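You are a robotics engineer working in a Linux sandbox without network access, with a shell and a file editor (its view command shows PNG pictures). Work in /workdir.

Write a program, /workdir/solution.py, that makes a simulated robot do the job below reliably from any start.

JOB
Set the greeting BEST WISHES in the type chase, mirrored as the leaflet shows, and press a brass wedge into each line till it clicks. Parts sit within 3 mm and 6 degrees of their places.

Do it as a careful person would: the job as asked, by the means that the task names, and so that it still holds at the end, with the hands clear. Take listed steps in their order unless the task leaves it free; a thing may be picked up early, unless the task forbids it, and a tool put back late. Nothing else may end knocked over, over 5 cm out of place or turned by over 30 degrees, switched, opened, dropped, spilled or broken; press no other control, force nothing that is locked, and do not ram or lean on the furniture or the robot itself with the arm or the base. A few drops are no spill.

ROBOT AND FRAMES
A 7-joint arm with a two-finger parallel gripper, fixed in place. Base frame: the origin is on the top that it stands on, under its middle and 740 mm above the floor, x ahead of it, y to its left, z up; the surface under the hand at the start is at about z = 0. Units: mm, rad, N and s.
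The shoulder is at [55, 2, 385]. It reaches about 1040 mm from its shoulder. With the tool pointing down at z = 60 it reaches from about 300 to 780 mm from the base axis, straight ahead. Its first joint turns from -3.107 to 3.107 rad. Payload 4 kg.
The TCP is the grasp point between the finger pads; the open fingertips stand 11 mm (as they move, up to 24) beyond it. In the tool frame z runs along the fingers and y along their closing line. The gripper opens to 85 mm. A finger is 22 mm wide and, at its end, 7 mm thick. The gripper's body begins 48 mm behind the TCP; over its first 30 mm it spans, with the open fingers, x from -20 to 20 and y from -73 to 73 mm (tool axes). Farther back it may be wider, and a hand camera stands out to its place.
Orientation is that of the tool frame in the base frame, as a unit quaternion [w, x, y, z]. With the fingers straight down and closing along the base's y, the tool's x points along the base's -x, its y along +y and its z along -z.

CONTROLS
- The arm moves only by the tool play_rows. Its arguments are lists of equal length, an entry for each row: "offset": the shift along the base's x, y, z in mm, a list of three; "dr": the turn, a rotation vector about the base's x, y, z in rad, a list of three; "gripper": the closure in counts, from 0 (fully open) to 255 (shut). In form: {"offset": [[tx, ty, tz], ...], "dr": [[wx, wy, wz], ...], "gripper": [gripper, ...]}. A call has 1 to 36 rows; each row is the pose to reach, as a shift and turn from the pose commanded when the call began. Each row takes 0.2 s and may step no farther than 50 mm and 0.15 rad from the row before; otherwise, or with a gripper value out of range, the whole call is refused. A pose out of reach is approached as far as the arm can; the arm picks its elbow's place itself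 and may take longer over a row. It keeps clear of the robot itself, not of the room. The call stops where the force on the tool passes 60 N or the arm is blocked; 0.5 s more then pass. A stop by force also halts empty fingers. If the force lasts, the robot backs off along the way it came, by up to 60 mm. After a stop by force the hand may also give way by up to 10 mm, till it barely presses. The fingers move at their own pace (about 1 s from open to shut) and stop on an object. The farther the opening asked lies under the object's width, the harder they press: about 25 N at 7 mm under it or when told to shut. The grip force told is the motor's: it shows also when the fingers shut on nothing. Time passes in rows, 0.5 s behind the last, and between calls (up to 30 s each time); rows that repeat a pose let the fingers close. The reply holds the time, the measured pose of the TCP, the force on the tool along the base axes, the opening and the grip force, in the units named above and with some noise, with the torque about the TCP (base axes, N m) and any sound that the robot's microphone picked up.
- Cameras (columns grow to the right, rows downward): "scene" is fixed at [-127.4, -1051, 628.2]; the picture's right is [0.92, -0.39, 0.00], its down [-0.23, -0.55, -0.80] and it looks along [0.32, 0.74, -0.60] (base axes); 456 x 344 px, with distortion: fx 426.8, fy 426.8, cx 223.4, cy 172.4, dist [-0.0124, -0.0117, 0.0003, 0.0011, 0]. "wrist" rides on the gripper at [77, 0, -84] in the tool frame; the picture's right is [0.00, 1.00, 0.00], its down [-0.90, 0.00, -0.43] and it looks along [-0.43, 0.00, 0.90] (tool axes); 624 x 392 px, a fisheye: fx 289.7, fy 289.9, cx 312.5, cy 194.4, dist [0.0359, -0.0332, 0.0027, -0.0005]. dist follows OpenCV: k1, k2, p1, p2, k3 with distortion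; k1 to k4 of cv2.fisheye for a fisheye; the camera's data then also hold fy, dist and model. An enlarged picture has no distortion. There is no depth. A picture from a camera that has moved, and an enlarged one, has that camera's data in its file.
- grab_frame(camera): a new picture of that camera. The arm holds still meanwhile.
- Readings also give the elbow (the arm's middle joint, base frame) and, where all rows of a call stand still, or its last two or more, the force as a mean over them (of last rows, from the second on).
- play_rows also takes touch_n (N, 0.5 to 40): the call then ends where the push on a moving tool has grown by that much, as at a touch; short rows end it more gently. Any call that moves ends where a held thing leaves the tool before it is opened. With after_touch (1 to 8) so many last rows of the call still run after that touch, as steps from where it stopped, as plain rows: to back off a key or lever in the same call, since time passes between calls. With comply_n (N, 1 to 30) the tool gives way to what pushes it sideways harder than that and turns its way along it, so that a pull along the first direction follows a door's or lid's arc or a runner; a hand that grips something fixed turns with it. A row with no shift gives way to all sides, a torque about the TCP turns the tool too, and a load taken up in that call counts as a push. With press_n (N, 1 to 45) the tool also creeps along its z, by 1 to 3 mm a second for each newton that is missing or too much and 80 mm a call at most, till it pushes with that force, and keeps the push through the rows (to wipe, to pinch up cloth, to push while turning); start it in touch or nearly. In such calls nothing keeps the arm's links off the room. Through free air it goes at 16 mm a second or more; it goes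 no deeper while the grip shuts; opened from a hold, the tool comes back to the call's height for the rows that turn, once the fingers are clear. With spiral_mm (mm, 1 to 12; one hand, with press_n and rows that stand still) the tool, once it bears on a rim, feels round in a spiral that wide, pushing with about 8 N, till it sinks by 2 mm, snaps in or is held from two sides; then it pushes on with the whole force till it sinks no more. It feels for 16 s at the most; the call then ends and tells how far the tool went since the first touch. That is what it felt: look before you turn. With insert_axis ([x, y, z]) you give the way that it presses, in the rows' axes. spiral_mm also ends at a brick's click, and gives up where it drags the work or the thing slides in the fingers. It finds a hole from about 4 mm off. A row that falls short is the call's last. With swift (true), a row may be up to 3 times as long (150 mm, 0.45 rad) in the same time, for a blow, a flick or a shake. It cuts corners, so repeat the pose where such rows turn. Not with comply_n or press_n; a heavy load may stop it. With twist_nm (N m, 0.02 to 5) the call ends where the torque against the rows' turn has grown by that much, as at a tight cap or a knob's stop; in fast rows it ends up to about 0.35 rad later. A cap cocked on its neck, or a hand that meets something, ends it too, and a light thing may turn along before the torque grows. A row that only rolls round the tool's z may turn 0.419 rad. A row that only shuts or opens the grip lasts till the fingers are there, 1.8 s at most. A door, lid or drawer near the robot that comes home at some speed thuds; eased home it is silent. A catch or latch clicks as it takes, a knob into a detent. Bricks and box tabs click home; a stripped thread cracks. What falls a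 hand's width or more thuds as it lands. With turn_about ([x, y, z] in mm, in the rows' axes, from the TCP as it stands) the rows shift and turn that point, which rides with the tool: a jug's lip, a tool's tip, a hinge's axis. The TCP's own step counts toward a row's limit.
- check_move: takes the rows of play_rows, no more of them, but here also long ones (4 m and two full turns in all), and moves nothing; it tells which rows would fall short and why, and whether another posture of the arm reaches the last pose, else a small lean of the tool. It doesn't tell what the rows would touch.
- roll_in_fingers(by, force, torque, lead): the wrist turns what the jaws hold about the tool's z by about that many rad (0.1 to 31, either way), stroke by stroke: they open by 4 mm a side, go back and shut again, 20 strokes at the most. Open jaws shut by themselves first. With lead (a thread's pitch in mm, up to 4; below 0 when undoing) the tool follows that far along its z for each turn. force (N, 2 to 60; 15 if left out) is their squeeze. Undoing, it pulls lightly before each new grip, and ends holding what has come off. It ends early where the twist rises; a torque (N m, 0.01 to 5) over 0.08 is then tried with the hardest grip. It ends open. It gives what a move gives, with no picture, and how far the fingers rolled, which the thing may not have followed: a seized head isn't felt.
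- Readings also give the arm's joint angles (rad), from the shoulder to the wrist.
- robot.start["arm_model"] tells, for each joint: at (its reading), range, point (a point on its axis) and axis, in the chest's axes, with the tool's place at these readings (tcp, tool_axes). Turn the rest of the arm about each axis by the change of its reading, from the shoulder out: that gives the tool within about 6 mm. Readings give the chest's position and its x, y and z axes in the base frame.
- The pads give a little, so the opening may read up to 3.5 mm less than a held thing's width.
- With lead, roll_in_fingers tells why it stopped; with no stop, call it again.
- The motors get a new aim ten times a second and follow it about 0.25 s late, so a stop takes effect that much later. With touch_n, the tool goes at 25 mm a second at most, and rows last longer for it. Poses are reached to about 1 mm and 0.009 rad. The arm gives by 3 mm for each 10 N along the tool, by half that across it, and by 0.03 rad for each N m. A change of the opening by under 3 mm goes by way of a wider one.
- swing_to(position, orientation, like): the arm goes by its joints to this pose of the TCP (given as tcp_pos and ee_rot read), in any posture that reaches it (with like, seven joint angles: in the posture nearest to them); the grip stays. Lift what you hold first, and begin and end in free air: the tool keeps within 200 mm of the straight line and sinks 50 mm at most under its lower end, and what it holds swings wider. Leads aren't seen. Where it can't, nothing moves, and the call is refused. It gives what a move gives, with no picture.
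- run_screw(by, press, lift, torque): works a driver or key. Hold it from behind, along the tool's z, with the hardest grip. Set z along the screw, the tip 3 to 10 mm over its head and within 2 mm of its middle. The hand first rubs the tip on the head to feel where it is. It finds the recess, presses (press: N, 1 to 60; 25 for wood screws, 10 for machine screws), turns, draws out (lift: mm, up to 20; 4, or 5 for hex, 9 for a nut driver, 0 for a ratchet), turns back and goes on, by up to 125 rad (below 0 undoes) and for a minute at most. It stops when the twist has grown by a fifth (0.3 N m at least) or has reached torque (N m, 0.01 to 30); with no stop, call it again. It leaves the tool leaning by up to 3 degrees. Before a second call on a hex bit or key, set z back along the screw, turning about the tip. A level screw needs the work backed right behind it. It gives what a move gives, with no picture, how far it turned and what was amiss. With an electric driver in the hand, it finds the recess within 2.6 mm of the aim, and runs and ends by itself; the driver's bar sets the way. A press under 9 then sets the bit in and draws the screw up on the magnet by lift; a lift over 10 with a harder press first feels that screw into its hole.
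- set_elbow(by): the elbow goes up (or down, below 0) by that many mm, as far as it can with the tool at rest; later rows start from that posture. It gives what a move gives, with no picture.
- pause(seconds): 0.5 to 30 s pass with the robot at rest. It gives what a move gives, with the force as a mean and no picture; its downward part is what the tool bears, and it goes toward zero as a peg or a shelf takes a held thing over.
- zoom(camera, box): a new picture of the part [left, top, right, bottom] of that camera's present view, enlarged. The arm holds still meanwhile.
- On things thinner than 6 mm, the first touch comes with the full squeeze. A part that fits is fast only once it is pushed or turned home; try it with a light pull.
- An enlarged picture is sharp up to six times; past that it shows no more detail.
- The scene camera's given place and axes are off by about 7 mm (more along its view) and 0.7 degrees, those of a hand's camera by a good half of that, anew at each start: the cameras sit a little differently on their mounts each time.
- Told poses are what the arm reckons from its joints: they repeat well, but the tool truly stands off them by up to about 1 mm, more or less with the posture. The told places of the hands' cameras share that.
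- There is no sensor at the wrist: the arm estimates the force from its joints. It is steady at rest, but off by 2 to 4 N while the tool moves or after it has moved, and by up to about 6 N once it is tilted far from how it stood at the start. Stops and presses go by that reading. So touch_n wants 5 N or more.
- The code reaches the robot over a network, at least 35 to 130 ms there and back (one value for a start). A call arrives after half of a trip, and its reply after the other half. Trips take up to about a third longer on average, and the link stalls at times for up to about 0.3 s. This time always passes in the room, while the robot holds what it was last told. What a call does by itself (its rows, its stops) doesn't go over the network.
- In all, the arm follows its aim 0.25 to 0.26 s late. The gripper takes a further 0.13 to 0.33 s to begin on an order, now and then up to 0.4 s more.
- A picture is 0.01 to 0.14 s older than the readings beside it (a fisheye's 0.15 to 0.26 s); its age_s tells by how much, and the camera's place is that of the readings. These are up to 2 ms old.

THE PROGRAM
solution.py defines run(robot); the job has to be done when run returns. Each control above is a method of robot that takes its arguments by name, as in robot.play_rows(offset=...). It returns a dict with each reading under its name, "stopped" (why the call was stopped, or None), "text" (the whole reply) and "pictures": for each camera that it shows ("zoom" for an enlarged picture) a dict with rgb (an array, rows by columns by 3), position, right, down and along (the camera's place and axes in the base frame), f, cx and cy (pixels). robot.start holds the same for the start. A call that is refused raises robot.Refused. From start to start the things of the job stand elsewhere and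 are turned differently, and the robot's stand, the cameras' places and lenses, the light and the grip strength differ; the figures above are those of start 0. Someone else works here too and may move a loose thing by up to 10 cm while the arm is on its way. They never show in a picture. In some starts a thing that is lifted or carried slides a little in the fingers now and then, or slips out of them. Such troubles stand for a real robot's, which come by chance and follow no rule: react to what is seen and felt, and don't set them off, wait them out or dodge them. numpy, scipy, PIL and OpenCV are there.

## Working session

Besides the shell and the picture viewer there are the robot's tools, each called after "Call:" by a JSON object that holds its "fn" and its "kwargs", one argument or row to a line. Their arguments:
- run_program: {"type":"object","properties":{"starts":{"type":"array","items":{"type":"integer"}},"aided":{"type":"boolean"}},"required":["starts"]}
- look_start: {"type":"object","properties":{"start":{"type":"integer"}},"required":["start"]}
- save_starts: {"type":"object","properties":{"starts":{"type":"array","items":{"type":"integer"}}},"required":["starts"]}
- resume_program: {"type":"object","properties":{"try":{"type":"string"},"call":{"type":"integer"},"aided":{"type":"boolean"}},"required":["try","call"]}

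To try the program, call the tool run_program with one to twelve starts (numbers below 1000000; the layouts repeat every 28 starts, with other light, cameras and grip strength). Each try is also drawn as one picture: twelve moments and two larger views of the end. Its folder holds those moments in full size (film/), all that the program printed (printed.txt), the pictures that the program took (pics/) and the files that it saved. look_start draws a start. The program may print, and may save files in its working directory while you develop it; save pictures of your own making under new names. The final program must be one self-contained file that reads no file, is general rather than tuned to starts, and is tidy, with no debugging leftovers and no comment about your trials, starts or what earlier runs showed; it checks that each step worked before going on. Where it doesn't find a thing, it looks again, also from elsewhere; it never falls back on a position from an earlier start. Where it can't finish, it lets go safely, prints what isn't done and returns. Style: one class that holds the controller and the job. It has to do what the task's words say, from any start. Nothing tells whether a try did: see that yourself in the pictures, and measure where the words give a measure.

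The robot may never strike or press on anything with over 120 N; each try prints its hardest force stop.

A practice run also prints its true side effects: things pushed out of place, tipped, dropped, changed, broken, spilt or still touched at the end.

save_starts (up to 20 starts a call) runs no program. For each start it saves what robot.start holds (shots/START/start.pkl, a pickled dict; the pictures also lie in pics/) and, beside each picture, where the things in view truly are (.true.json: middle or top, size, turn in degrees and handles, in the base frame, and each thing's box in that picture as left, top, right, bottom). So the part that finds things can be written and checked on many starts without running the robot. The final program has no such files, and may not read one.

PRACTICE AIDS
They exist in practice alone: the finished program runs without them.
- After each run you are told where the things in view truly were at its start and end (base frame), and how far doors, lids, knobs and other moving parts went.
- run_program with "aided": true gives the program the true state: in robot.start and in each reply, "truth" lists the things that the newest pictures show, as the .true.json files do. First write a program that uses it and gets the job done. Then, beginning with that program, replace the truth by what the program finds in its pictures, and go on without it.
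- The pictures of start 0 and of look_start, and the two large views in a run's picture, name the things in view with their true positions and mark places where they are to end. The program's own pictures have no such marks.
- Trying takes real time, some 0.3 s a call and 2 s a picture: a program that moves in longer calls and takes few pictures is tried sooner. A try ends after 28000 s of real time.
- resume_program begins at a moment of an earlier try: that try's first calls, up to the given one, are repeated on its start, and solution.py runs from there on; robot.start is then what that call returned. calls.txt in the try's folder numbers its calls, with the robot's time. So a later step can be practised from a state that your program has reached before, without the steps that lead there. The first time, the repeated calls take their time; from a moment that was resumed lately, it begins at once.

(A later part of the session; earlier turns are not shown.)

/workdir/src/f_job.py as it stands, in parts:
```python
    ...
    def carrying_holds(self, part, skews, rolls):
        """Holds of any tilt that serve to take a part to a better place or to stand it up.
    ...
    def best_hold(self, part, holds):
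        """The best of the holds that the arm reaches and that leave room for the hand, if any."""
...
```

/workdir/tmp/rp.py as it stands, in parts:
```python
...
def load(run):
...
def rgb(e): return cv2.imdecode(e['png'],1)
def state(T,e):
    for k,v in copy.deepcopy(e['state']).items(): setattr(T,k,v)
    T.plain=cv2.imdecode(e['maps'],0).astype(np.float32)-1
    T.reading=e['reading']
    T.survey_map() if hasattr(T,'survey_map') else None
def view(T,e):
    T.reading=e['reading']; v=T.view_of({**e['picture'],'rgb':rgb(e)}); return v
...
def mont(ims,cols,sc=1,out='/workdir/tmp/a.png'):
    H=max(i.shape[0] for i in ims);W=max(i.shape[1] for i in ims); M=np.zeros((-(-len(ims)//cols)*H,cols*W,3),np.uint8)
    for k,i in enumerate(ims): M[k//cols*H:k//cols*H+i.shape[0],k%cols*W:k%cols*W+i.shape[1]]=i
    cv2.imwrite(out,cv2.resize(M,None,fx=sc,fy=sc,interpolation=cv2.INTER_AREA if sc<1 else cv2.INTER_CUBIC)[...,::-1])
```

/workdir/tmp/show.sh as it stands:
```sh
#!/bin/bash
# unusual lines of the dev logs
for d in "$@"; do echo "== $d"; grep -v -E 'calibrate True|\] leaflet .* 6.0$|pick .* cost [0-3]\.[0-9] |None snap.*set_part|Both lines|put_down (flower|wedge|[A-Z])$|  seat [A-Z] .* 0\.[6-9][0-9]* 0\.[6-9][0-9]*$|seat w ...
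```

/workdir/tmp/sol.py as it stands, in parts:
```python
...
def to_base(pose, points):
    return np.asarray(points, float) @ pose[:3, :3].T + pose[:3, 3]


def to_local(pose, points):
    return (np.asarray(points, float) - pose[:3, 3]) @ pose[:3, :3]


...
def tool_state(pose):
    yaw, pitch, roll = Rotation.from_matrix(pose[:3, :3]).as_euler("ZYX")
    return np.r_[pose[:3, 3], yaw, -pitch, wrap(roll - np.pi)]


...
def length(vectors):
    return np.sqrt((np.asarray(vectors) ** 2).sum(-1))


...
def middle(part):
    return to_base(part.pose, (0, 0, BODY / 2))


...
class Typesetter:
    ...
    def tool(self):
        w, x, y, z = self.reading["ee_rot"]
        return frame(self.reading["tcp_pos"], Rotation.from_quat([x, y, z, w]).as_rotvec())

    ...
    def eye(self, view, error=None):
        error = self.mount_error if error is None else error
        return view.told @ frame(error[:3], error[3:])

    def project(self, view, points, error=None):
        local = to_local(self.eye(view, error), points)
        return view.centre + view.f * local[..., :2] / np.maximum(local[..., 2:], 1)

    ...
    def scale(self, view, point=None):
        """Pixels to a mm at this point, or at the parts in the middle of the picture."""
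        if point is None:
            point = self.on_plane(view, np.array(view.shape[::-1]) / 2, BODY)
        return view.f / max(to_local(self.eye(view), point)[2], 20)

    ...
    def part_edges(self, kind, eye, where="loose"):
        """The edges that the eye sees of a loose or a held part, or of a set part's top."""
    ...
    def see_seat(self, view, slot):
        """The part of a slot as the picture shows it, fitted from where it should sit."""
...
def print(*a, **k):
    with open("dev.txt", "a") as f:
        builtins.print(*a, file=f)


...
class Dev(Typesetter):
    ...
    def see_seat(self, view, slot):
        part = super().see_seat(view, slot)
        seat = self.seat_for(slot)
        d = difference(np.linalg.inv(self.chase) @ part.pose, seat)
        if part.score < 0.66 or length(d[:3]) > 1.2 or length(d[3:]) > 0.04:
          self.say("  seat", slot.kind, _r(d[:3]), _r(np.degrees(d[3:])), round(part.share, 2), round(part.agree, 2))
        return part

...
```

```bash
cd /workdir && ls runs/023_start39; N=130 bash tmp/show.sh 023_start39; bash tmp/show.sh 023_start30 023_start50 023_start36
```

```text
calls.txt
dev.txt
film
film.png
pics
printed.txt
solution.py
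start.pkl
views.pkl
== 023_start39
[84s #64] pick B [108.7, -752.5, 3.8] yaw 30.5 tilt 0.1 score 0.84 cost 4.5 open 35 tool [-60.0, 10.0, 0.0]
[229s #84] pick flower [225.0, -176.5, 3.7] yaw -151.1 tilt 0.1 score 0.77 cost 6.1 open 36 tool [-61.0, -20.0, 0.0]
[266s #90]   ! stopped in row 7: touch None F [-0.2, 1.2, 3.5] at [244.2, -420.7, 48.9] w 24.1  [attempt, step, set_part, glide]
[302s #97] pick W [224.9, -312.5, 3.8] yaw 117.0 tilt 0.1 score 0.76 cost 5.8 open 40 tool [-63.0, -0.0, -0.0]
[410s #113] pick H [250.8, -91.7, 0.0] yaw 141.1 tilt 0.0 score 0.84 cost 5.0 open 38 tool [-129.0, 30.0, 0.0]
[416s #114]   hold True [-0.5, 1.1, 1.6] [0.2, 1.5, -0.1] w 22.6
[416s #114] unwind [-0.164, 0.925, -0.375, 2.347, -1.99, -0.723, -0.408]
[421s #114] unwound [-0.518, 0.337, -0.653, 1.684, -2.594, -1.606, 0.653] [363.7, -133.3, 400.4]
[445s #117] unwind [-0.492, 0.744, -0.182, 2.203, -2.597, -0.236, -0.173]
[450s #117] unwound [-0.791, 0.349, -0.611, 1.518, -2.941, -1.337, 0.166] [457.5, -147.7, 400.4]
[476s #120] unwind [-1.449, 0.881, -0.286, 1.71, -2.744, -0.607, 2.641]
[507s #121] drag E [432.5, -717.6, -0.2] yaw 43.4 tilt 0.3 pull [-30.0, -52.0, 0.0] tool [-90.0, 20.0, 48.0]
[533s #129] pick E [416.8, -746.2, 8.6] yaw -142.7 tilt 90.1 score 0.76 cost 32.1 open 48 tool [-125.0, 0.0, 24.0]
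Setback: the fingers did not get hold of the E
[547s #130] pick E [420.2, -747.8, 8.6] yaw -177.9 tilt 90.0 score 0.73 cost 34.5 open 45 tool [-125.0, 0.0, 24.0]
Setback: the fingers did not get hold of the E
[559s #131] pick E [423.5, -750.3, 8.7] yaw 178.4 tilt 90.1 score 0.73 cost 34.6 open 45 tool [-125.0, -0.0, 24.0]
Setback: the fingers did not get hold of the E
Setback: the E is not where it was
[590s #140] drag E [426.6, -752.9, 8.7] yaw -176.0 tilt 90.2 pull [-100.0, 0.0, 0.0] tool [-70.0, 30.0, 24.0]
[615s #148] pick E [405.0, -751.3, 8.6] yaw -178.1 tilt 90.0 score 0.74 cost 31.4 open 45 tool [-125.0, -0.0, 24.0]
Setback: the fingers did not get hold of the E
[632s #149] pick E [395.6, -771.0, 8.7] yaw 130.6 tilt 90.1 score 0.73 cost 32.7 open 45 tool [-142.0, -0.0, 24.0]
Setback: the fingers did not get hold of the E
[645s #150] pick E [412.8, -759.2, 8.6] yaw -174.4 tilt 90.0 score 0.74 cost 31.4 open 45 tool [-131.0, -0.0, 24.0]
Setback: the fingers did not get hold of the E
[662s #152] pick E [415.7, -762.1, 8.6] yaw 168.0 tilt 90.1 score 0.74 cost 32.6 open 51 tool [-148.0, -0.0, 24.0]
Setback: the fingers did not get hold of the E
[677s #153] pick E [421.3, -769.2, 8.6] yaw -150.8 tilt 90.1 score 0.77 cost 34.5 open 45 tool [-143.0, -0.0, 24.0]
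Setback: the fingers did not get hold of the E
[689s #154] pick E [423.4, -772.2, 8.7] yaw -154.8 tilt 90.2 score 0.76 cost 34.6 open 45 tool [-144.0, -0.0, 24.0]
Setback: the fingers did not get hold of the E
[708s #156] pick E [425.6, -776.2, 8.6] yaw 162.0 tilt 90.1 score 0.72 cost 35.4 open 48 tool [-153.0, -0.0, 24.0]
Setback: the fingers did not get hold of the E
Setback: the E is not where it was
[739s #166] drag E [430.5, -783.1, 8.6] yaw 155.9 tilt 90.0 pull [-120.7, 32.4, 0.0] tool [-90.0, 30.0, 24.0]
[765s #174] pick E [404.7, -777.7, 8.6] yaw -43.9 tilt 90.0 score 0.68 cost 31.3 open 45 tool [-154.0, -0.0, 24.0]
Setback: the fingers did not get hold of the E
[787s #177] pick E [406.9, -781.3, 8.6] yaw 131.8 tilt 90.0 score 0.76 cost 34.5 open 45 tool [-154.0, -0.0, 24.0]
Setback: the fingers did not get hold of the E
[798s #178] pick E [409.4, -786.0, 8.7] yaw 143.1 tilt 90.1 score 0.74 cost 34.6 open 45 tool [-154.0, -0.0, 24.0]
Setback: the fingers did not get hold of the E
Setback: the E is not where it was
[827s #188] drag E [411.1, -789.9, 8.7] yaw 155.6 tilt 90.2 pull [-96.6, 25.9, 0.0] tool [-90.0, 30.0, 24.0]
[852s #197] pick E [392.2, -790.6, 8.6] yaw 129.2 tilt 90.0 score 0.77 cost 31.6 open 45 tool [-160.0, -0.0, 24.0]
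Setback: the fingers did not get hold of the E
Setback: the E is not where it was
[894s #209] drag E [393.5, -796.2, 8.6] yaw 29.3 tilt 89.7 pull [-52.0, 30.0, 0.0] tool [-90.0, 30.0, 24.0]
[919s #219] pick E [374.2, -786.7, 8.5] yaw -142.5 tilt 89.8 score 0.65 cost 31.2 open 45 tool [-159.0, -0.0, 24.0]
Setback: the fingers did not get hold of the E
[937s #220] pick E [376.4, -791.9, 8.6] yaw 17.9 tilt 89.8 score 0.83 cost 31.3 open 45 tool [20.0, -0.0, -24.0]
Setback: the fingers did not get hold of the E
[962s #222] pick E [378.9, -798.6, 8.5] yaw -16.0 tilt 89.9 score 0.77 cost 31.7 open 45 tool [-161.0, -0.0, 24.0]
Setback: the fingers did not get hold of the E
Setback: the E is not where it was
[1004s #232] drag E [380.0, -803.7, 8.6] yaw 17.7 tilt 89.4 pull [-42.4, 42.4, 0.0] tool [-90.0, 30.0, 24.0]
Setback: the E is not where it was
[1040s #253] drag E [362.3, -788.1, 8.7] yaw 41.5 tilt 90.0 pull [-34.6, 20.0, 0.0] tool [-70.0, 30.0, 0.0]
[1063s #265] pick E [346.6, -781.5, 8.5] yaw 36.0 tilt 90.2 score 0.79 cost 9.9 open 51 tool [-19.0, 50.0, 0.0]
[1069s #266]   hold True [9.0, 0.1, 7.8] [0.3, 21.1, -0.4] w 24.4
[1076s #268]   ! stopped in row 3: touch None F [0.0, -0.8, 0.8] at [114.6, -538.3, 39.2] w 24.4  put_down, put_down, glide]
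[1099s #271] pick E [126.4, -566.6, 9.4] yaw -66.8 tilt 92.0 score 0.72 cost 6.2 open 40 tool [-67.0, 50.0, -0.0]
[1105s #272]   hold True [-2.3, 0.9, 2.3] [-0.2, 5.6, 0.1] w 24.1
[1118s #275] pick E [119.9, -549.0, 8.7] yaw -117.3 tilt 90.1 score 0.73 cost 6.7 open 40 tool [-90.0, 50.0, -0.0]
[1125s #276]   hold True [-0.8, 0.9, 1.9] [-0.1, 6.7, 0.1] w 24.1
[1130s #278]   hold True [-0.3, 0.1, -1.0] [0.1, -7.9, -0.1] w 24.1
[1228s #290]   hold True [-0.9, 0.8, 2.1] [0.0, 0.0, -0.0] w 24.1
[1260s #293] END setbacks 23 open 0 cpu 145
== 023_start30
[64s #57] unwind [-1.243, -0.7, -1.176, 2.286, -0.4, 1.466, 0.876]
[111s #62] pick B [190.7, -756.9, -0.1] yaw 45.8 tilt 0.1 score 0.84 cost 6.1 open 32 tool [-54.0, 20.0, -0.0]
[337s #95] pick I [479.2, -622.7, -0.0] yaw -131.0 tilt 0.0 score 0.88 cost 4.6 open 28 tool [-41.0, 20.0, 0.0]
[374s #100]   hold True [-1.8, -0.5, 1.3] [-0.1, 0.0, 0.0] w 24.1
[513s #120] pick wedge [240.6, -153.0, 3.7] yaw 136.7 tilt 0.1 score 0.8 cost 5.1 open 40 tool [-43.0, -20.0, -0.0]
[583s #128] END setbacks 0 open 0 cpu 27
== 023_start50
[328s #109] pick H [500.4, -114.1, 0.1] yaw -161.4 tilt 0.0 score 0.86 cost 4.9 open 38 tool [-71.0, 30.0, -0.0]
[348s #112] unwind [0.435, 0.885, 0.131, 2.126, 1.471, 0.415, -2.85]
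[396s #117] pick E [511.1, -639.3, -0.1] yaw 137.1 tilt 0.1 score 0.78 cost 8.4 open 47 tool [-63.0, 10.0, -0.0]
Setback: the fingers did not get hold of the E
[408s #118] pick E [510.4, -639.8, -0.2] yaw 136.1 tilt 0.2 score 0.79 cost 8.3 open 47 tool [-61.0, 10.0, 8.0]
[414s #119]   hold True [2.0, 0.5, 1.2] [-0.2, 1.4, 0.2] w 24.4
[532s #134]   ! stopped in row 6: touch None F [-0.6, -0.4, 1.9] at [211.8, -314.8, 55.4] w 0.0  [withdraw, press, push_home, glide]
[537s #135] END setbacks 1 open 0 cpu 29
== 023_start36
[178s #77] pick T [780.9, 259.0, 3.8] yaw -40.2 tilt 0.4 score 0.83 cost 5.2 open 40 tool [-40.0, 30.0, -0.0]
[188s #80]   hold True [-1.4, -0.2, 1.6] [0.0, -0.4, -0.1] w 24.0
[220s #85] pick flower [492.9, -177.9, -0.1] yaw 158.7 tilt 0.2 score 0.81 cost 4.2 open 36 tool [69.0, -0.0, 0.0]
[294s #98] pick W [824.6, 438.2, -0.1] yaw 12.6 tilt 0.1 score 0.79 cost 5.0 open 40 tool [13.0, 40.0, -0.0]
[300s #99]   hold True [1.0, 0.1, -0.7] [0.0, 4.0, -0.1] w 24.0
[357s #109]   seat I [0.3, -0.1, -0.0] [0.1, -0.6, 0.1] 0.44 0.64
[361s #111]   seat I [-0.1, -0.3, 0.2] [-0.2, -0.0, 0.3] 0.44 0.63
[363s #113]   seat I [-0.1, 0.2, 0.1] [0.2, -0.1, 0.0] 0.44 0.63
[364s #115]   seat I [-0.1, 0.2, 0.3] [0.3, -0.3, 0.3] 0.43 0.66
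Setback: the I is not in its place
[374s #123]   seat I [0.5, -0.6, 0.6] [0.3, 0.1, 0.1] 0.44 0.66
[408s #128]   hold True [-1.5, 0.0, 3.0] [0.0, 1.4, -0.0] w 24.0
[472s #139] pick S [261.7, 15.3, 3.9] yaw -60.6 tilt 0.2 score 0.76 cost 7.3 open 32 tool [29.0, -20.0, -0.0]
Setback: the wedge is not where it was
[531s #153] pick wedge [745.1, 150.3, -0.0] yaw -133.1 tilt 0.0 score 0.75 cost 7.8 open 33 tool [127.0, 0.0, -0.0]
[589s #161] END setbacks 2 open 0 cpu 36
```

```bash
cd /workdir && ls -d runs/*start11 runs/*start39 runs/*start22 runs/*start50; for d in runs/*start11; do echo $d; grep -E "E \[4[23]|drag|Setback" $d/dev.txt | cut -c1-170 | head; done; grep -h drag runs/0[12]*/dev.txt | cut -c1-150 | grep -v "tilt 9\|tilt 89" | head -30; sed -n '/#109/,/#128/p' runs/023_start36/dev.txt | cut -c1-170
```

```text
runs/009_start11
runs/012_start11
runs/014_start11
runs/015_start11
runs/022_start22
runs/023_start39
runs/023_start50
runs/009_start11
runs/012_start11
Setback: the E slipped out of the fingers
Setback: the hand finds no room at the E
Setback: the hand finds no room at the E
Setback: the E is not where it was
Setback: the hand finds no room at the E
Setback: the hand finds no room at the E
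Setback: the hand finds no room at the E
Setback: the hand finds no room at the E
Setback: the hand finds no room at the E
Setback: the W slipped out of the fingers
runs/014_start11
Setback: the B slipped out of the fingers
Setback: the B is not where it was
Setback: the B is not where it was
Setback: the E is not where it was
[695s #166] drag E [432.9, -716.7, -0.2] yaw 43.4 tilt 0.3 pull [-96.6, -25.9, 0.0] tool [-90.0, 10.0, 48.0]
runs/015_start11
[378s #112] drag E [668.7, 593.5, -0.1] yaw 19.5 tilt 0.2 pull [62.5, -108.3, 0.0] tool [10.0, 20.0, 48.0]
[465s #133] drag E [506.7, -698.7, -0.2] yaw 120.8 tilt 0.2 pull [-70.7, -70.7, 0.0] tool [-110.0, 10.0, 48.0]
[695s #166] drag E [432.9, -716.7, -0.2] yaw 43.4 tilt 0.3 pull [-96.6, -25.9, 0.0] tool [-90.0, 10.0, 48.0]
[94s #78] drag B [526.9, -727.7, -0.2] yaw -84.6 tilt 0.2 pull [-70.7, -70.7, 0.0] tool [-120.0, 10.0, 48.0]
[509s #133] drag wedge [537.3, -706.8, -0.1] yaw 68.6 tilt 0.4 pull [-56.6, -56.6, 0.0] tool [-120.0, 10.0, 36.0]
[507s #121] drag E [432.5, -717.6, -0.2] yaw 43.4 tilt 0.3 pull [-30.0, -52.0, 0.0] tool [-90.0, 20.0, 48.0]
[357s #109]   seat I [0.3, -0.1, -0.0] [0.1, -0.6, 0.1] 0.44 0.64
[361s #111]   seat I [-0.1, -0.3, 0.2] [-0.2, -0.0, 0.3] 0.44 0.63
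[363s #113]   seat I [-0.1, 0.2, 0.1] [0.2, -0.1, 0.0] 0.44 0.63
[364s #115]   seat I [-0.1, 0.2, 0.3] [0.3, -0.3, 0.3] 0.43 0.66
Setback: the I is not in its place
[367s #122]   seat I [-1.5, -0.8, 0.5] [0.2, -0.1, 0.1] 0.78 0.84
[374s #123]   seat I [0.5, -0.6, 0.6] [0.3, 0.1, 0.1] 0.44 0.66
[375s #123] pick I [559.2, 173.4, 10.4] yaw 46.2 tilt 0.3 score 0.81 cost 1.1 open 34 tool [46.0, -0.0, 0.0]
[391s #126]   seat I [-1.2, -0.3, 0.1] [0.0, -0.0, 0.1] 0.87 0.83
[396s #127] pick S [680.9, 316.3, 3.9] yaw -140.5 tilt 0.1 score 0.76 cost 0.5 open 40 tool [40.0, -0.0, 0.0]
[408s #128]   hold True [-1.5, 0.0, 3.0] [0.0, 1.4, -0.0] w 24.0grep: runs/009_start11/dev.txt: No such file or directory
grep: runs/015_start11/dev.txt: No such file or directory
```

```bash
cd /workdir && sed -n 328,575p src/e_sight.py
```

```text
        if abs(x) < CHASE_HALF[0] and abs(y) < CHASE_HALF[1]:
            return CHASE_FLOOR, CHASE_TOP, CHASE_FLOOR + BODY + RELIEF
        return (TRAY_FLOOR if self.raised[self.cell(point)] else 0.0,)

    def gap_below(self, part):
        """How far the part would float over the table, the chase or the type, or sink into it."""
        box = corners(part.kind)
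        points = to_base(part.pose, grid(*np.linspace(box.min(0), box.max(0), 5).T))
        x, y, _ = to_local(self.chase, points).T
        over_chase = (abs(x) < CHASE_HALF[0] - 1) & (abs(y) < CHASE_HALF[1] - 1)
        floor = np.where(over_chase, CHASE_TOP, TRAY_FLOOR / 2)
        for slot in sorted(self.slots, key=lambda slot: slot.seat is not None):
            beyond = np.maximum(abs(x - slot.x) - WIDTHS[slot.kind] / 2,
                                abs(y - slot.y) - LINE_HALF)
            if slot.seat is None:
                floor[beyond < 2] = CHASE_FLOOR
            else:
                floor[beyond < -2] = CHASE_FLOOR + BODY + 1
        return (points[:, 2] - floor).min()

    # ---- The parts

    def make_stencils(self):
        """Every face at every turn, a mm to the cell: 1 for ink and -1 for wood."""
        stencils = []
        for kind, rings in self.polygons.items():
            face = np.zeros((164, 164), np.float32)
            top = np.array(rectangle(WIDTHS[kind] / 2, DEPTH / 2))
            for shape, weight in (([top], -1), (rings, 1)):
                fill(face, [np.round(4 * ring + 81.5) for ring in shape], weight)
            for degrees in range(0, 360, 6):
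                turn = cv2.getRotationMatrix2D((81.5, 81.5), -degrees, 1)
                stencils.append(cv2.resize(cv2.warpAffine(face, turn, face.shape), (41, 41),
                                           interpolation=cv2.INTER_AREA).ravel())
        return np.array(stencils)

    def part_edges(self, kind, eye, where="loose"):
        """The edges that the eye sees of a loose or a held part, or of a set part's top."""
        if where == "set":
            edges = [loop(rectangle(WIDTHS[kind] / 2, DEPTH / 2), BODY, WARM, 1.2)]
            edges[0][abs(edges[0][:, 4]) > 0.5, 6:] = ANY
        else:
            inset = SHADED_RIM if where == "held" else 0.0
            body = [(x - np.copysign(inset, x), np.clip(z, inset, BODY - inset))
                    for x, z in section(kind)]
            edges = list(prism_edges(body, DEPTH / 2 - inset, eye, WARM, 1.2))
        if kind != "wedge" and unit(eye - BODY * UP)[2] > 0.3:
            relief = self.reliefs[kind].copy()
            facing = (np.cross(relief[:, 3:6], UP) * (eye - relief[:, :3])).sum(1) > 0
            relief[facing, 2] = BODY
            edges.append(relief)
        return np.vstack(edges)

    def agreement(self, view, part, hidden, where="loose"):
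        """How well the colours inside a part's outline agree with its wood, brass and ink."""
        points = corners(part.kind, relief=False)
        if where == "set":
            points = points[points[:, 2] == BODY]
        pixels = self.project(view, to_base(part.pose, points))
        scale = self.scale(view, middle(part))
        low = np.maximum(pixels.min(0) - 3 * scale, 0).astype(int)
        high = np.maximum(pixels.max(0) + 3 * scale, 0).astype(int)
        window = np.s_[low[1]:high[1], low[0]:high[0]]
        if not hidden[window].size:
            return 0.0
        body, brass, ink = self.materials(view.tones[window])
        solid, raised = hull_mask(body.shape, pixels - low), np.zeros(body.shape, np.uint8)
        for height in np.linspace(BODY, BODY + RELIEF, 2 + int(2 * scale)):
            rings = [self.project(view, to_base(part.pose, np.insert(ring, 2, height, 1))) - low
                     for ring in self.polygons.get(part.kind, ())]
            fill(raised, rings)
        raised = raised.astype(bool)
        if to_local(part.pose, self.eye(view)[:3, 3])[2] < BODY:
            raised &= ~solid
        plain = (body + brass) / 2 if part.kind == "wedge" else body - brass / 4
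        agree = np.where(raised, ink, plain)
        heights = to_base(part.pose, points)[:, 2]
        top = hull_mask(body.shape, pixels[heights > heights.max() - 8] - low)
        weights = np.where(top | raised, 1, 0.4 * solid)
        seen = weights * ~hidden[window]
        return float((agree * seen).sum() / max(seen.sum(), 0.7 * weights.sum(), 1))

    def fit_part(self, view, guess, doubt, reaches, hidden, axes=None, where="loose"):
        """The part as fitted to the picture from a guess, with a score from 0 to 1."""
        axes = moved(np.eye(4) if axes is None else axes, 0)
        axes[:3, 3] = middle(guess)
        pose, share = self.align(view, guess.pose,
                                 lambda eye: self.part_edges(guess.kind, eye, where),
                                 doubt, reaches, hidden, axes)
        part = Record(kind=guess.kind, pose=pose)
        part.share, part.agree = share, self.agreement(view, part, hidden, where)
        part.score = float(np.sqrt(share) * part.agree)
        if where == "loose":
            unsupported = abs(pose[2, :3]).max() < 0.98 and len(self.floors(middle(part))) == 1
            part.score -= 0.04 * max(0.0, abs(self.gap_below(part)) - 2.5) + 0.1 * unsupported
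        return part

    def face_guesses(self, view, blob, floor):
        """Standing blocks whose faces best match some place in the blob."""
        height = floor + BODY + RELIEF / 2
        spread = self.on_plane(view, np.argwhere(blob)[::5, ::-1], height)
        axes = [np.arange(low - 20, high + 21) for low, high in zip(spread.min(0), spread.max(0))]
        points = np.stack(np.broadcast_arrays(*np.meshgrid(axes[0], axes[1]), height), -1)
        pixels = self.project(view, points)
        body, _, ink = self.materials(view.tones)
        inside = sample(hull_mask(blob.shape, np.argwhere(blob)[:, ::-1]).view(np.uint8), pixels)
        blur = max(0.3, 0.35 * self.scale(view, spread[0]))
        dark = sample(cv2.GaussianBlur(view.tones @ np.float32(INK), (0, 0), blur), pixels)
        dark = np.clip(4 * (dark - cv2.GaussianBlur(dark, (0, 0), 3)), -1, 1)
        inked = sample(cv2.GaussianBlur(ink - body, (0, 0), blur), pixels)
        face = (inked + dark) / 2 * grow(inside, 3)
        places = np.argwhere(grow(inside, -2)[20:-20, 20:-20])
        if not len(places):
            return []
        windows = np.lib.stride_tricks.sliding_window_view(face, (41, 41))[tuple(places.T)]
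        gains = windows.reshape(len(places), -1) @ self.stencils.T
        gains -= 0.25 * abs(self.stencils).sum(1)
        gains = gains.reshape(len(places), len(self.polygons), -1)
        guesses = []
        for index in np.argsort(-gains.max((0, 2)))[:3]:
            place, turn = np.unravel_index(gains[:, index].argmax(), gains[:, index].shape)
            foot = np.r_[points[tuple(places[place] + 20)][:2], floor]
            kind = list(self.polygons)[index]
            guesses += [Record(kind=kind, pose=frame(foot, (np.radians(6 * turn) + flip) * UP))
                        for flip in ((0, np.pi) if kind in ("S", "H") else (0,))]
        return guesses

    def shape_guesses(self, view, blob, floor, kinds, sides):
        """Parts of these kinds, resting on these sides, whose outline is most like the blob's."""
        eye, height = self.eye(view)[:3, 3], floor + BODY / 2
        hull = cv2.convexHull(np.argwhere(blob)[:, ::-1].astype(np.int32))[:, 0]
        outline = self.on_plane(view, hull, height)
        directions = level(np.linspace(0, 2 * np.pi, 24, endpoint=False))
        support = (outline @ directions.T).max(0)
        centre = 2 * support @ directions / len(directions) + floor * UP
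        turns = np.array([frame(turn=yaw * UP) for yaw in np.radians(np.arange(0, 360, 5))])
        guesses = []
        for kind, side in itertools.product(kinds, sides):
            rest = resting(kind, frame(turn=side), np.zeros(3))
            points = turned(turns, to_base(rest, corners(kind, False))) + centre
            shadow = eye + (points - eye) * (height - eye[2]) / (points[..., 2:] - eye[2])
            gaps = support - (shadow @ directions.T).max(1)
            shifts = 2 * gaps @ directions / len(directions)
            errors = np.sqrt(((gaps - shifts @ directions.T) ** 2).mean(1))
            least = (errors <= np.roll(errors, 1)) & (errors < np.roll(errors, -1))
            for index in np.flatnonzero(least):
                pose = moved(turns[index] @ rest, centre + shifts[index])
                guesses.append((errors[index], Record(kind=kind, pose=pose)))
        guesses.sort(key=lambda entry: entry[0])
        return [guess for error, guess in guesses[:4 * len(sides) * len(kinds)] if error < 2.5]

    def identify(self, view, blob, hidden):
        """The part that best explains the blob or a piece of it, if any does."""
        centre = self.on_plane(view, np.argwhere(blob).mean(0)[::-1], BODY * 0.7)
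        floors = self.floors(centre)
        for slot in self.open_slots():
            seat = to_base(self.chase, (slot.x, slot.y, CHASE_FLOOR + BODY))
            if slot.seat is None and self.offside(view, centre, seat) < 8:
                part = self.see_seat(view, slot)
                if part.seated and part.score > SURE:
                    return part
        known = [part for part in self.parts
                 if part.kind and self.offside(view, middle(part), centre) < 15]
        guesses = list(known)
        for floor in floors:
            guesses += self.face_guesses(view, blob, floor)
            guesses += self.shape_guesses(view, blob, floor, ["wedge"], SIDES[:1])[:2]
        fits = [self.fit_part(view, guess, RESTING, (2.5, 1.3, 0.8), hidden) for guess in guesses]
        expected = [fit for fit in fits[:len(known)] if fit.pose[2, 2] < 0.9]
        for sides, doubt in ((SIDES[1:], RESTING), (np.vstack([SIDES, LEANS]), LEANING)):
            if self.dropped and max([fit.score for fit in fits], default=0) < SURE + 0.04:
                guesses = sorted(fits, key=lambda fit: -fit.score)[:2]
                for floor in floors:
                    guesses += self.shape_guesses(view, blob, floor, sorted(self.dropped), sides)
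                fits += [self.fit_part(view, guess, doubt, (4, 2.5, 1.3, 0.8), hidden)
                         for guess in guesses]
        fits = [fit for fit in fits if fit.score > LIKELY - 0.1]
        if not fits:
            return None
        best = max(fits, key=lambda fit: fit.score + 0.08 * any(fit is other for other in expected)
                   - 0.5 * self.share_around(view, fit, blob, hidden))
        if len(floors) == 1:
            best = self.onto_floor(view, best, hidden)
        return best if best.score > LIKELY else None

    def share_around(self, view, part, mask, hidden, foot=False):
        """How much of a narrow band around the part, or around its foot, the mask fills."""
        points = to_base(part.pose, corners(part.kind))
        cover, scale = self.cover(view, points), self.scale(view, middle(part))
        if foot:
            points[:, 2] = points[:, 2].min()
        band = grow(self.cover(view, points), 4 * scale) & ~grow(cover, 1.5 * scale) & ~hidden
        return (band & mask).sum() / max(band.sum(), 1)

    def onto_floor(self, view, part, hidden):
        """The part fitted anew on the table if that shows beside its foot, else in a tray."""
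        table = self.bare_table(view.tones)
        on_table = self.share_around(view, part, table, hidden, foot=True) > 0.15
        rise = (0 if on_table else TRAY_FLOOR) - to_base(part.pose, corners(part.kind))[:, 2].min()
        if not 0.3 < abs(rise) < 6:
            return part
        ray = self.eye(view)[:3, 3] - middle(part)
        guess = Record(kind=part.kind, pose=moved(part.pose, ray * rise / ray[2]))
        return self.fit_part(view, guess, RESTING, (1.3, 0.8), hidden)

    def observe(self, view):
        """Brings the list of loose parts up to date with what the picture shows of them."""
        self.tint_glare(view)
        hidden, scale = self.hidden(view, self.solids(view)), self.scale(view)
        warm = (view.tones @ WARM > 0.28) & ~hidden & ~self.bare_chase(view)
        warm = grow(grow(grow(warm, 2.8 * scale), -4.8 * scale), 2 * scale)
        near_hidden, unseen, found = grow(hidden, 2), self.hidden(view), []
        for _ in range(40):
            count, labels, stats, _ = cv2.connectedComponentsWithStats(warm.view(np.uint8))
            if count < 2 or stats[1:, cv2.CC_STAT_AREA].max() < 110 * scale ** 2:
                break
            blob = labels == 1 + stats[1:, cv2.CC_STAT_AREA].argmax()
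            spread = self.on_plane(view, np.argwhere(blob)[:, ::-1], BODY / 2)
            small = np.ptp(spread, axis=0).max() < 130
            part = self.identify(view, blob, hidden) if small else None
            if part:
                cover = self.cover(view, to_base(part.pose, corners(part.kind)))
                if (cover & unseen).sum() < 0.12 * cover.sum() and (cover & blob).any():
                    found.append(part)
                    warm = grow(grow(warm & ~grow(cover, scale), -2.5 * scale), 2.5 * scale)
                    continue
            if small and not (blob & near_hidden).any():
                found.append(obstacle(*cv2.minAreaRect(spread[:, :2].astype(np.float32))))
            warm &= ~blob
        self.merge(view, found, hidden)

    def merge(self, view, found, hidden):
        """Known parts give way to those found, and go if the picture shows that they are gone."""
        kept = []
        for part in self.parts:
            points = to_base(part.pose, corners(part.kind) if part.kind else part.extent)
            same = [new for new in found if self.offside(view, middle(new), middle(part)) < 12]
            if same and part.kind and not same[0].kind and self.agreement(view, part, hidden) > 0.6:
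                found = [new for new in found if new is not same[0]]
                kept.append(part)
            elif not same:
                covered = sample(hidden.view(np.uint8), self.project(view, points)).mean()
                if covered > 0.25 or part.kind and self.agreement(view, part, hidden) > 0.4:
                    kept.append(part)
        self.parts = kept + found

    def see_hold(self):
        """Measures how the part sits in the fingers. Tells whether the picture shows it."""
```

```bash
cd /workdir/tmp && cat > t34.py <<'E'
from rp import *
T,L=load('023_start36'); ims=[]
for i in (108,110,112,114,121,122,125):
    e=L[i]; state(T,e); v=view(T,e); print(i,e['by'][-3:],v.shape)
    slot=T.slots[8]; c=T.project(v,to_base(T.chase,(slot.x,slot.y,31))); s=T.scale(v,to_base(T.chase,(slot.x,slot.y,31)))
    im=rgb(e); part=T.see_seat(v,slot); print('  ',part.share,part.agree,part.score)
    ed=T.part_edges('I',to_local(part.pose,T.eye(v)[:3,3]),'set')
    M=np.array([[300/(50*s),0,150-c[0]*300/(50*s)],[0,300/(50*s),150-c[1]*300/(50*s)]])
    cr=cv2.warpAffine(im,M,(300,300),flags=cv2.INTER_CUBIC); c2=cr.copy()
    for u in T.project(v,to_base(part.pose,ed[:,:3])): cv2.circle(c2,tuple(np.round((M[:,:2]@u+M[:,2])*4).astype(int)),4,(0,255,255),-1,cv2.LINE_AA,2)
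    ims.append(np.vstack([cr,c2]))
mont(ims,7,0.9)
E
python3 t34.py
```

```text
108 ['attempt', 'step', 'set_part'] (624, 624)
   0.43685273620315346 0.6408673057313541 0.42358019548443315
110 ['step', 'set_part', 'check_seats'] (624, 624)
   0.43650370650401266 0.6253823794162222 0.41318030170457126
112 ['step', 'set_part', 'check_seats'] (624, 624)
   0.4365036073892917 0.6322382300174147 0.4177098069403461
114 ['step', 'set_part', 'check_seats'] (624, 624)
   0.4233348617210433 0.6615115421331836 0.43040711631849327
121 ['attempt', 'step', 'scan'] (624, 624)
   0.7815733207582568 0.8383278634533603 0.7411374588772826
122 ['fetch', 'fetch', 'confirm'] (624, 624)
   0.4449782983058906 0.6610679489262715 0.4409765717733813
125 ['attempt', 'step', 'set_part'] (624, 624)
   0.8662926109369546 0.836146278166098 0.7782418226225116
```

View /workdir/tmp/a.png

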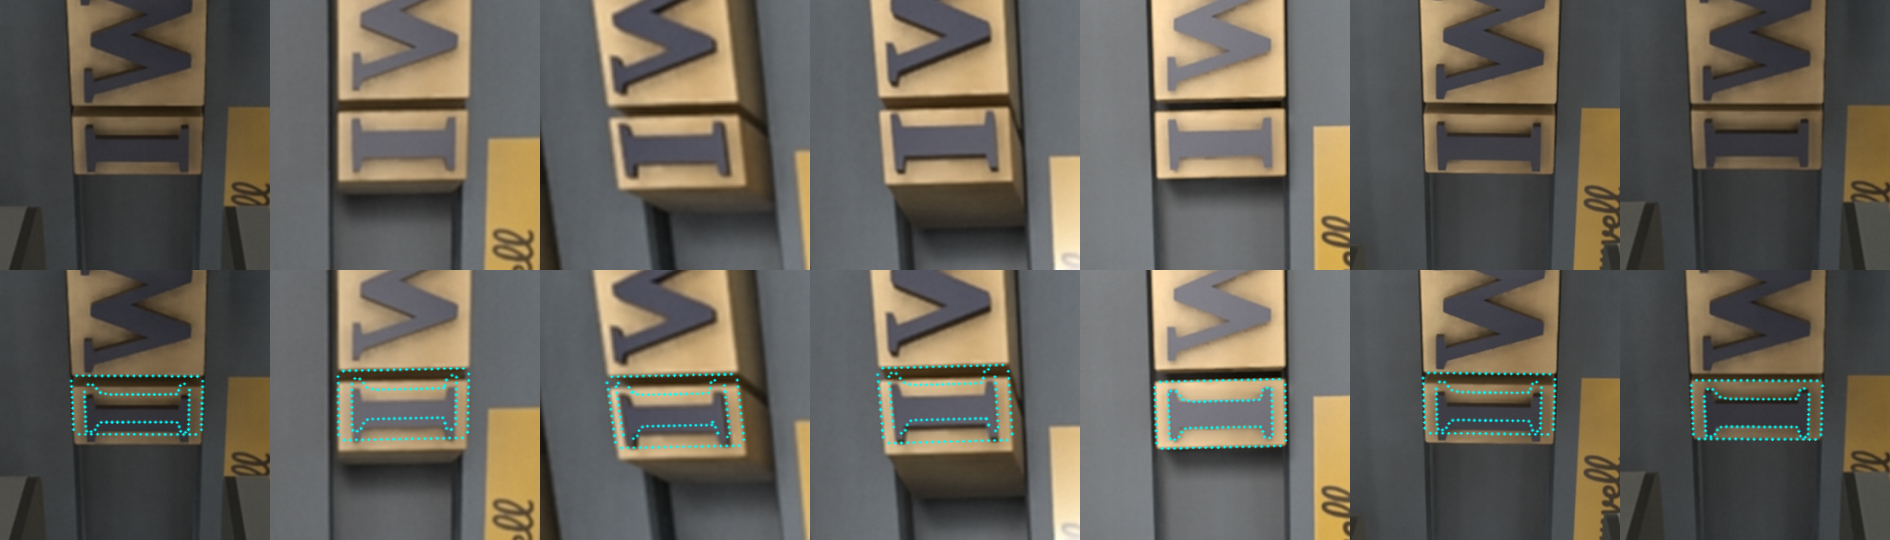

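```bash
cd /workdir/tmp && cat > t35.py <<'E'
from rp import *
T,L=load('023_start39'); ims=[]
for i in (119,120,121,122,127,128,129,130,139,140,146,147):
    e=L[i]; state(T,e); v=view(T,e); print(i,e['by'][-3:],R_(T.tool()[:3,3]),R_(np.degrees(tool_state(T.tool())[3:])))
    im=rgb(e).copy(); cv2.putText(im,str(i),(10,40),0,1.2,(255,0,0),2); ims.append(im)
mont(ims,4,0.62)
print(P_(T.leaflet),T.leaflet_margin, T.shoulder)
for p in ([432.5,-717.6,0],[416.8,-746.2,0],[380,-803,0]): print(to_local(T.leaflet,p), length(np.array(p)-T.shoulder))
E
python3 t35.py; grep -n "" /workdir/runs/023_start39/calls.txt | sed -n '1,3p'; awk '$0 ~ / (50[0-9]|51[0-9]|52[0-9]|53[0-9]|54[0-9])\.?[0-9]* ?s/' /workdir/runs/023_start39/calls.txt | head -50
```

```text
119 ['attempt', 'step', 'set_part'] [205.3, -464.6, 87.7] [-82.1, 0.1, -0.1]
120 ['fetch', 'fetch', 'confirm'] [384.3, -706.8, 78.1] [-90.4, 19.9, 48.1]
121 ['step', 'scan', 'look'] [365.1, -652.5, 223.5] [-60.2, 24.7, -0.1]
122 ['attempt', 'step', 'scan'] [365.1, -652.5, 223.5] [-60.2, 24.7, -0.1]
127 ['attempt', 'step', 'scan'] [365.1, -652.5, 223.5] [-60.2, 24.7, -0.1]
128 ['fetch', 'fetch', 'confirm'] [384.9, -735.9, 79.1] [-125.8, 0.2, 24.2]
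129 ['fetch', 'fetch', 'confirm'] [384.0, -735.9, 78.2] [-124.5, -0.1, 24.2]
130 ['fetch', 'fetch', 'confirm'] [388.6, -738.7, 78.4] [-125.0, -0.2, 23.8]
139 ['fetch', 'fetch', 'confirm'] [391.6, -745.9, 83.5] [-69.7, 30.2, 23.7]
140 ['step', 'scan', 'look'] [344.3, -660.0, 221.5] [-75.0, 25.0, 0.1]
146 ['attempt', 'step', 'scan'] [344.3, -660.0, 221.5] [-75.0, 25.0, 0.1]
147 ['fetch', 'fetch', 'confirm'] [373.9, -742.5, 79.2] [-125.5, 0.1, 23.9]
[337.6, -448.9, 0.0] yaw -93.2 tilt 0.0 6.0 [ 5.980e+01 -1.000e-01  3.847e+02]
[ 2.62941764e+02  1.09861535e+02 -1.47513824e-03] 895.3801594853439
[ 2.92380518e+02  9.57970487e+01 -1.22389752e-03] 912.19970401223
[ 3.51162759e+02  6.22541193e+01 -6.36850574e-04] 946.1345253186779
1:1 1.1 s play_rows
2:2 1.2 s grab_frame
3:3 5.1 s play_rows
379 507.3 s play_rows
380 510.0 s play_rows
381 512.0 s play_rows
382 515.5 s play_rows
383 516.9 s play_rows
384 517.9 s play_rows
385 520.5 s play_rows
386 522.5 s play_rows
387 522.7 s zoom
388 523.0 s zoom
389 523.7 s zoom
390 524.0 s zoom
391 524.2 s zoom
392 524.5 s zoom
393 524.9 s zoom
394 527.2 s play_rows
395 530.6 s play_rows
396 530.8 s zoom
397 533.0 s play_rows
398 535.8 s play_rows
399 537.2 s play_rows
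400 538.6 s play_rows
401 539.8 s play_rows
402 540.8 s play_rows
403 543.2 s play_rows
404 543.4 s zoom
405 546.2 s play_rows
406 547.2 s play_rows
```

View /workdir/tmp/a.png

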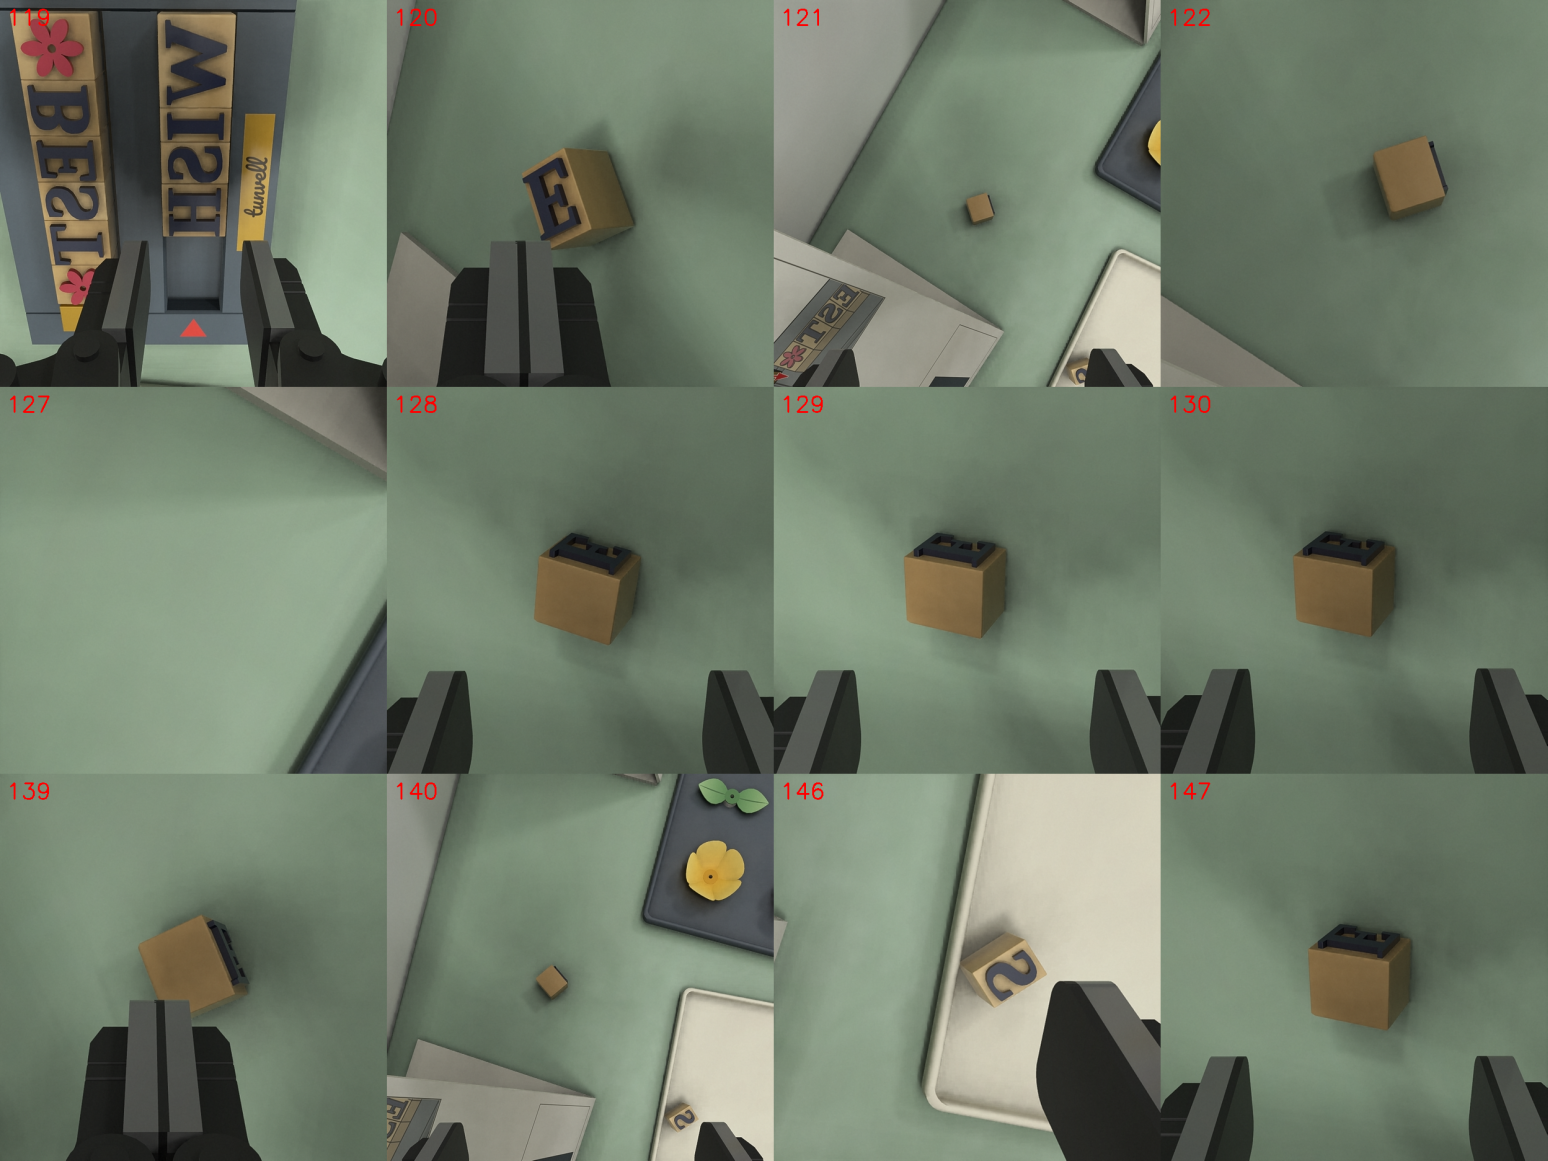

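```bash
cd /workdir/tmp && cat > t36.py <<'E'
from rp import *
T,L=load('023_start39')
def desc(h): return None if h is None else (round(h.cost,1),R_(np.degrees(tool_state(h.pose)[3:]),0),round(h.opening),getattr(h,'width',None))
for i in (120,128,129,139,147,173,196,218,252):
    e=L[i+1]; state(T,e)
    if i==120: state(T,L[120])
    part=min([p for p in T.parts if p.kind=='E'],key=lambda p:length(middle(p)-(420,-750,0)))
    slot=T.slots[11]
    print(i,P_(part.pose),R_(to_local(T.leaflet,middle(part))))
    for sk,ro in ((np.arange(-32,33,8),np.arange(-24,25,8)),(np.arange(-48,49,8),(0,)),(np.arange(-48,49,8),(-8,0,8)),(np.arange(-48,49,8),np.arange(-16,17,8)),(np.arange(-48,49,8),np.arange(-24,25,8)),(np.arange(-48,49,8),np.arange(-32,33,8))):
        t=time.time(); print('   ',sk.max(),max(ro),desc(T.best_hold(part,T.carrying_holds(part,sk,ro))),round(time.time()-t,1))
print(T.hand,T.upper_arm,T.forearm)
E
python3 t36.py
```

```text
120 [432.6, -717.7, -0.1] yaw 43.4 tilt 0.1 [263.1, 110.0, 10.4]
    32 24 None 2.8
    48 0 None 0.5
    48 8 None 1.5
    48 16 None 2.9
    48 24 None 4.1
    48 32 None 5.6
128 [416.8, -746.2, 8.6] yaw -142.7 tilt 90.1 [300.5, 89.2, 8.6]
    32 24 (np.float64(32.1), [-125.0, 0.0, 24.0], 48, 24.0) 0.8
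    48 0 None 0.1
    48 8 None 0.4
    48 16 None 0.7
    48 24 (np.float64(32.1), [-125.0, 0.0, 24.0], 48, 24.0) 1.0
    48 32 (np.float64(32.1), [-125.0, 0.0, 24.0], 48, 24.0) 1.3
129 [420.2, -747.8, 8.6] yaw -177.9 tilt 90.0 [302.7, 93.7, 8.6]
    32 24 (np.float64(31.4), [-125.0, 0.0, 24.0], 45, 24.0) 0.7
    48 0 None 0.1
    48 8 None 0.4
    48 16 (np.float64(33.8), [-83.0, 19.0, 17.0], 60, 24.0) 0.8
    48 24 (np.float64(31.4), [-125.0, 0.0, 24.0], 45, 24.0) 0.9
    48 32 (np.float64(31.4), [-125.0, 0.0, 24.0], 45, 24.0) 1.1
139 [426.6, -752.9, 8.7] yaw -176.0 tilt 90.2 [307.4, 100.4, 8.7]
    32 24 None 0.9
    48 0 None 0.1
    48 8 None 0.4
    48 16 (np.float64(33.9), [-83.0, 19.0, 17.0], 60, 24.0) 0.7
    48 24 (np.float64(33.9), [-83.0, 19.0, 17.0], 60, 24.0) 1.2
    48 32 (np.float64(33.9), [-83.0, 19.0, 17.0], 60, 24.0) 1.9
147 [405.0, -751.3, 8.6] yaw -178.1 tilt 90.0 [307.1, 78.8, 8.6]
    32 24 (np.float64(31.4), [-125.0, -0.0, 24.0], 45, 24.0) 0.7
    48 0 None 0.2
    48 8 (np.float64(32.0), [-80.0, 20.0, 9.0], 58, 24.0) 0.5
    48 16 (np.float64(32.0), [-80.0, 20.0, 9.0], 58, 24.0) 0.8
    48 24 (np.float64(31.4), [-125.0, -0.0, 24.0], 45, 24.0) 0.9
    48 32 (np.float64(31.4), [-125.0, -0.0, 24.0], 45, 24.0) 1.1
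173 [404.7, -777.7, 8.6] yaw -43.9 tilt 90.0 [329.7, 76.3, 8.6]
    32 24 (np.float64(31.4), [-154.0, -0.0, 24.0], 45, 24.0) 0.3
    48 0 (np.float64(11.3), [-22.0, 50.0, -0.0], 57, 24.0) 0.1
    48 8 (np.float64(11.3), [-22.0, 50.0, -0.0], 57, 24.0) 0.1
    48 16 (np.float64(11.3), [-22.0, 50.0, -0.0], 57, 24.0) 0.1
    48 24 (np.float64(11.3), [-22.0, 50.0, -0.0], 57, 24.0) 0.1
    48 32 (np.float64(11.3), [-22.0, 50.0, -0.0], 57, 24.0) 0.2
196 [392.2, -790.6, 8.6] yaw 129.2 tilt 90.0 [342.2, 64.1, 8.6]
    32 24 (np.float64(32.0), [-160.0, -0.0, 24.0], 45, 24.0) 0.4
    48 0 (np.float64(10.6), [-28.0, 50.0, -0.0], 57, 24.0) 0.1
    48 8 (np.float64(10.6), [-28.0, 50.0, -0.0], 57, 24.0) 0.1
    48 16 (np.float64(10.6), [-28.0, 50.0, -0.0], 57, 24.0) 0.1
    48 24 (np.float64(10.6), [-28.0, 50.0, -0.0], 57, 24.0) 0.2
    48 32 (np.float64(10.6), [-28.0, 50.0, -0.0], 57, 24.0) 0.2
218 [374.2, -786.7, 8.5] yaw -142.5 tilt 89.8 [339.5, 45.9, 8.6]
    32 24 (np.float64(31.1), [21.0, -0.0, -24.0], 45, 24.0) 0.4
    48 0 (np.float64(10.6), [-27.0, 50.0, -0.0], 57, 24.0) 0.1
    48 8 (np.float64(10.6), [-27.0, 50.0, -0.0], 57, 24.0) 0.1
    48 16 (np.float64(10.6), [-27.0, 50.0, -0.0], 57, 24.0) 0.2
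    48 24 (np.float64(10.6), [-27.0, 50.0, -0.0], 57, 24.0) 0.2
    48 32 (np.float64(10.6), [-27.0, 50.0, -0.0], 57, 24.0) 0.2
252 [362.3, -788.1, 8.7] yaw 41.5 tilt 90.0 [341.2, 34.0, 8.7]
    32 24 (np.float64(12.2), [-4.0, 49.0, -12.0], 53, 24.0) 0.2
    48 0 (np.float64(10.6), [-29.0, 50.0, -0.0], 57, 24.0) 0.1
    48 8 (np.float64(10.6), [-29.0, 50.0, -0.0], 57, 24.0) 0.1
    48 16 (np.float64(10.6), [-29.0, 50.0, -0.0], 57, 24.0) 0.1
    48 24 (np.float64(10.6), [-29.0, 50.0, -0.0], 57, 24.0) 0.2
    48 32 (np.float64(10.6), [-29.0, 50.0, -0.0], 57, 24.0) 0.2
309.50006462034867 420.83511022727174 314.41129114584925
```

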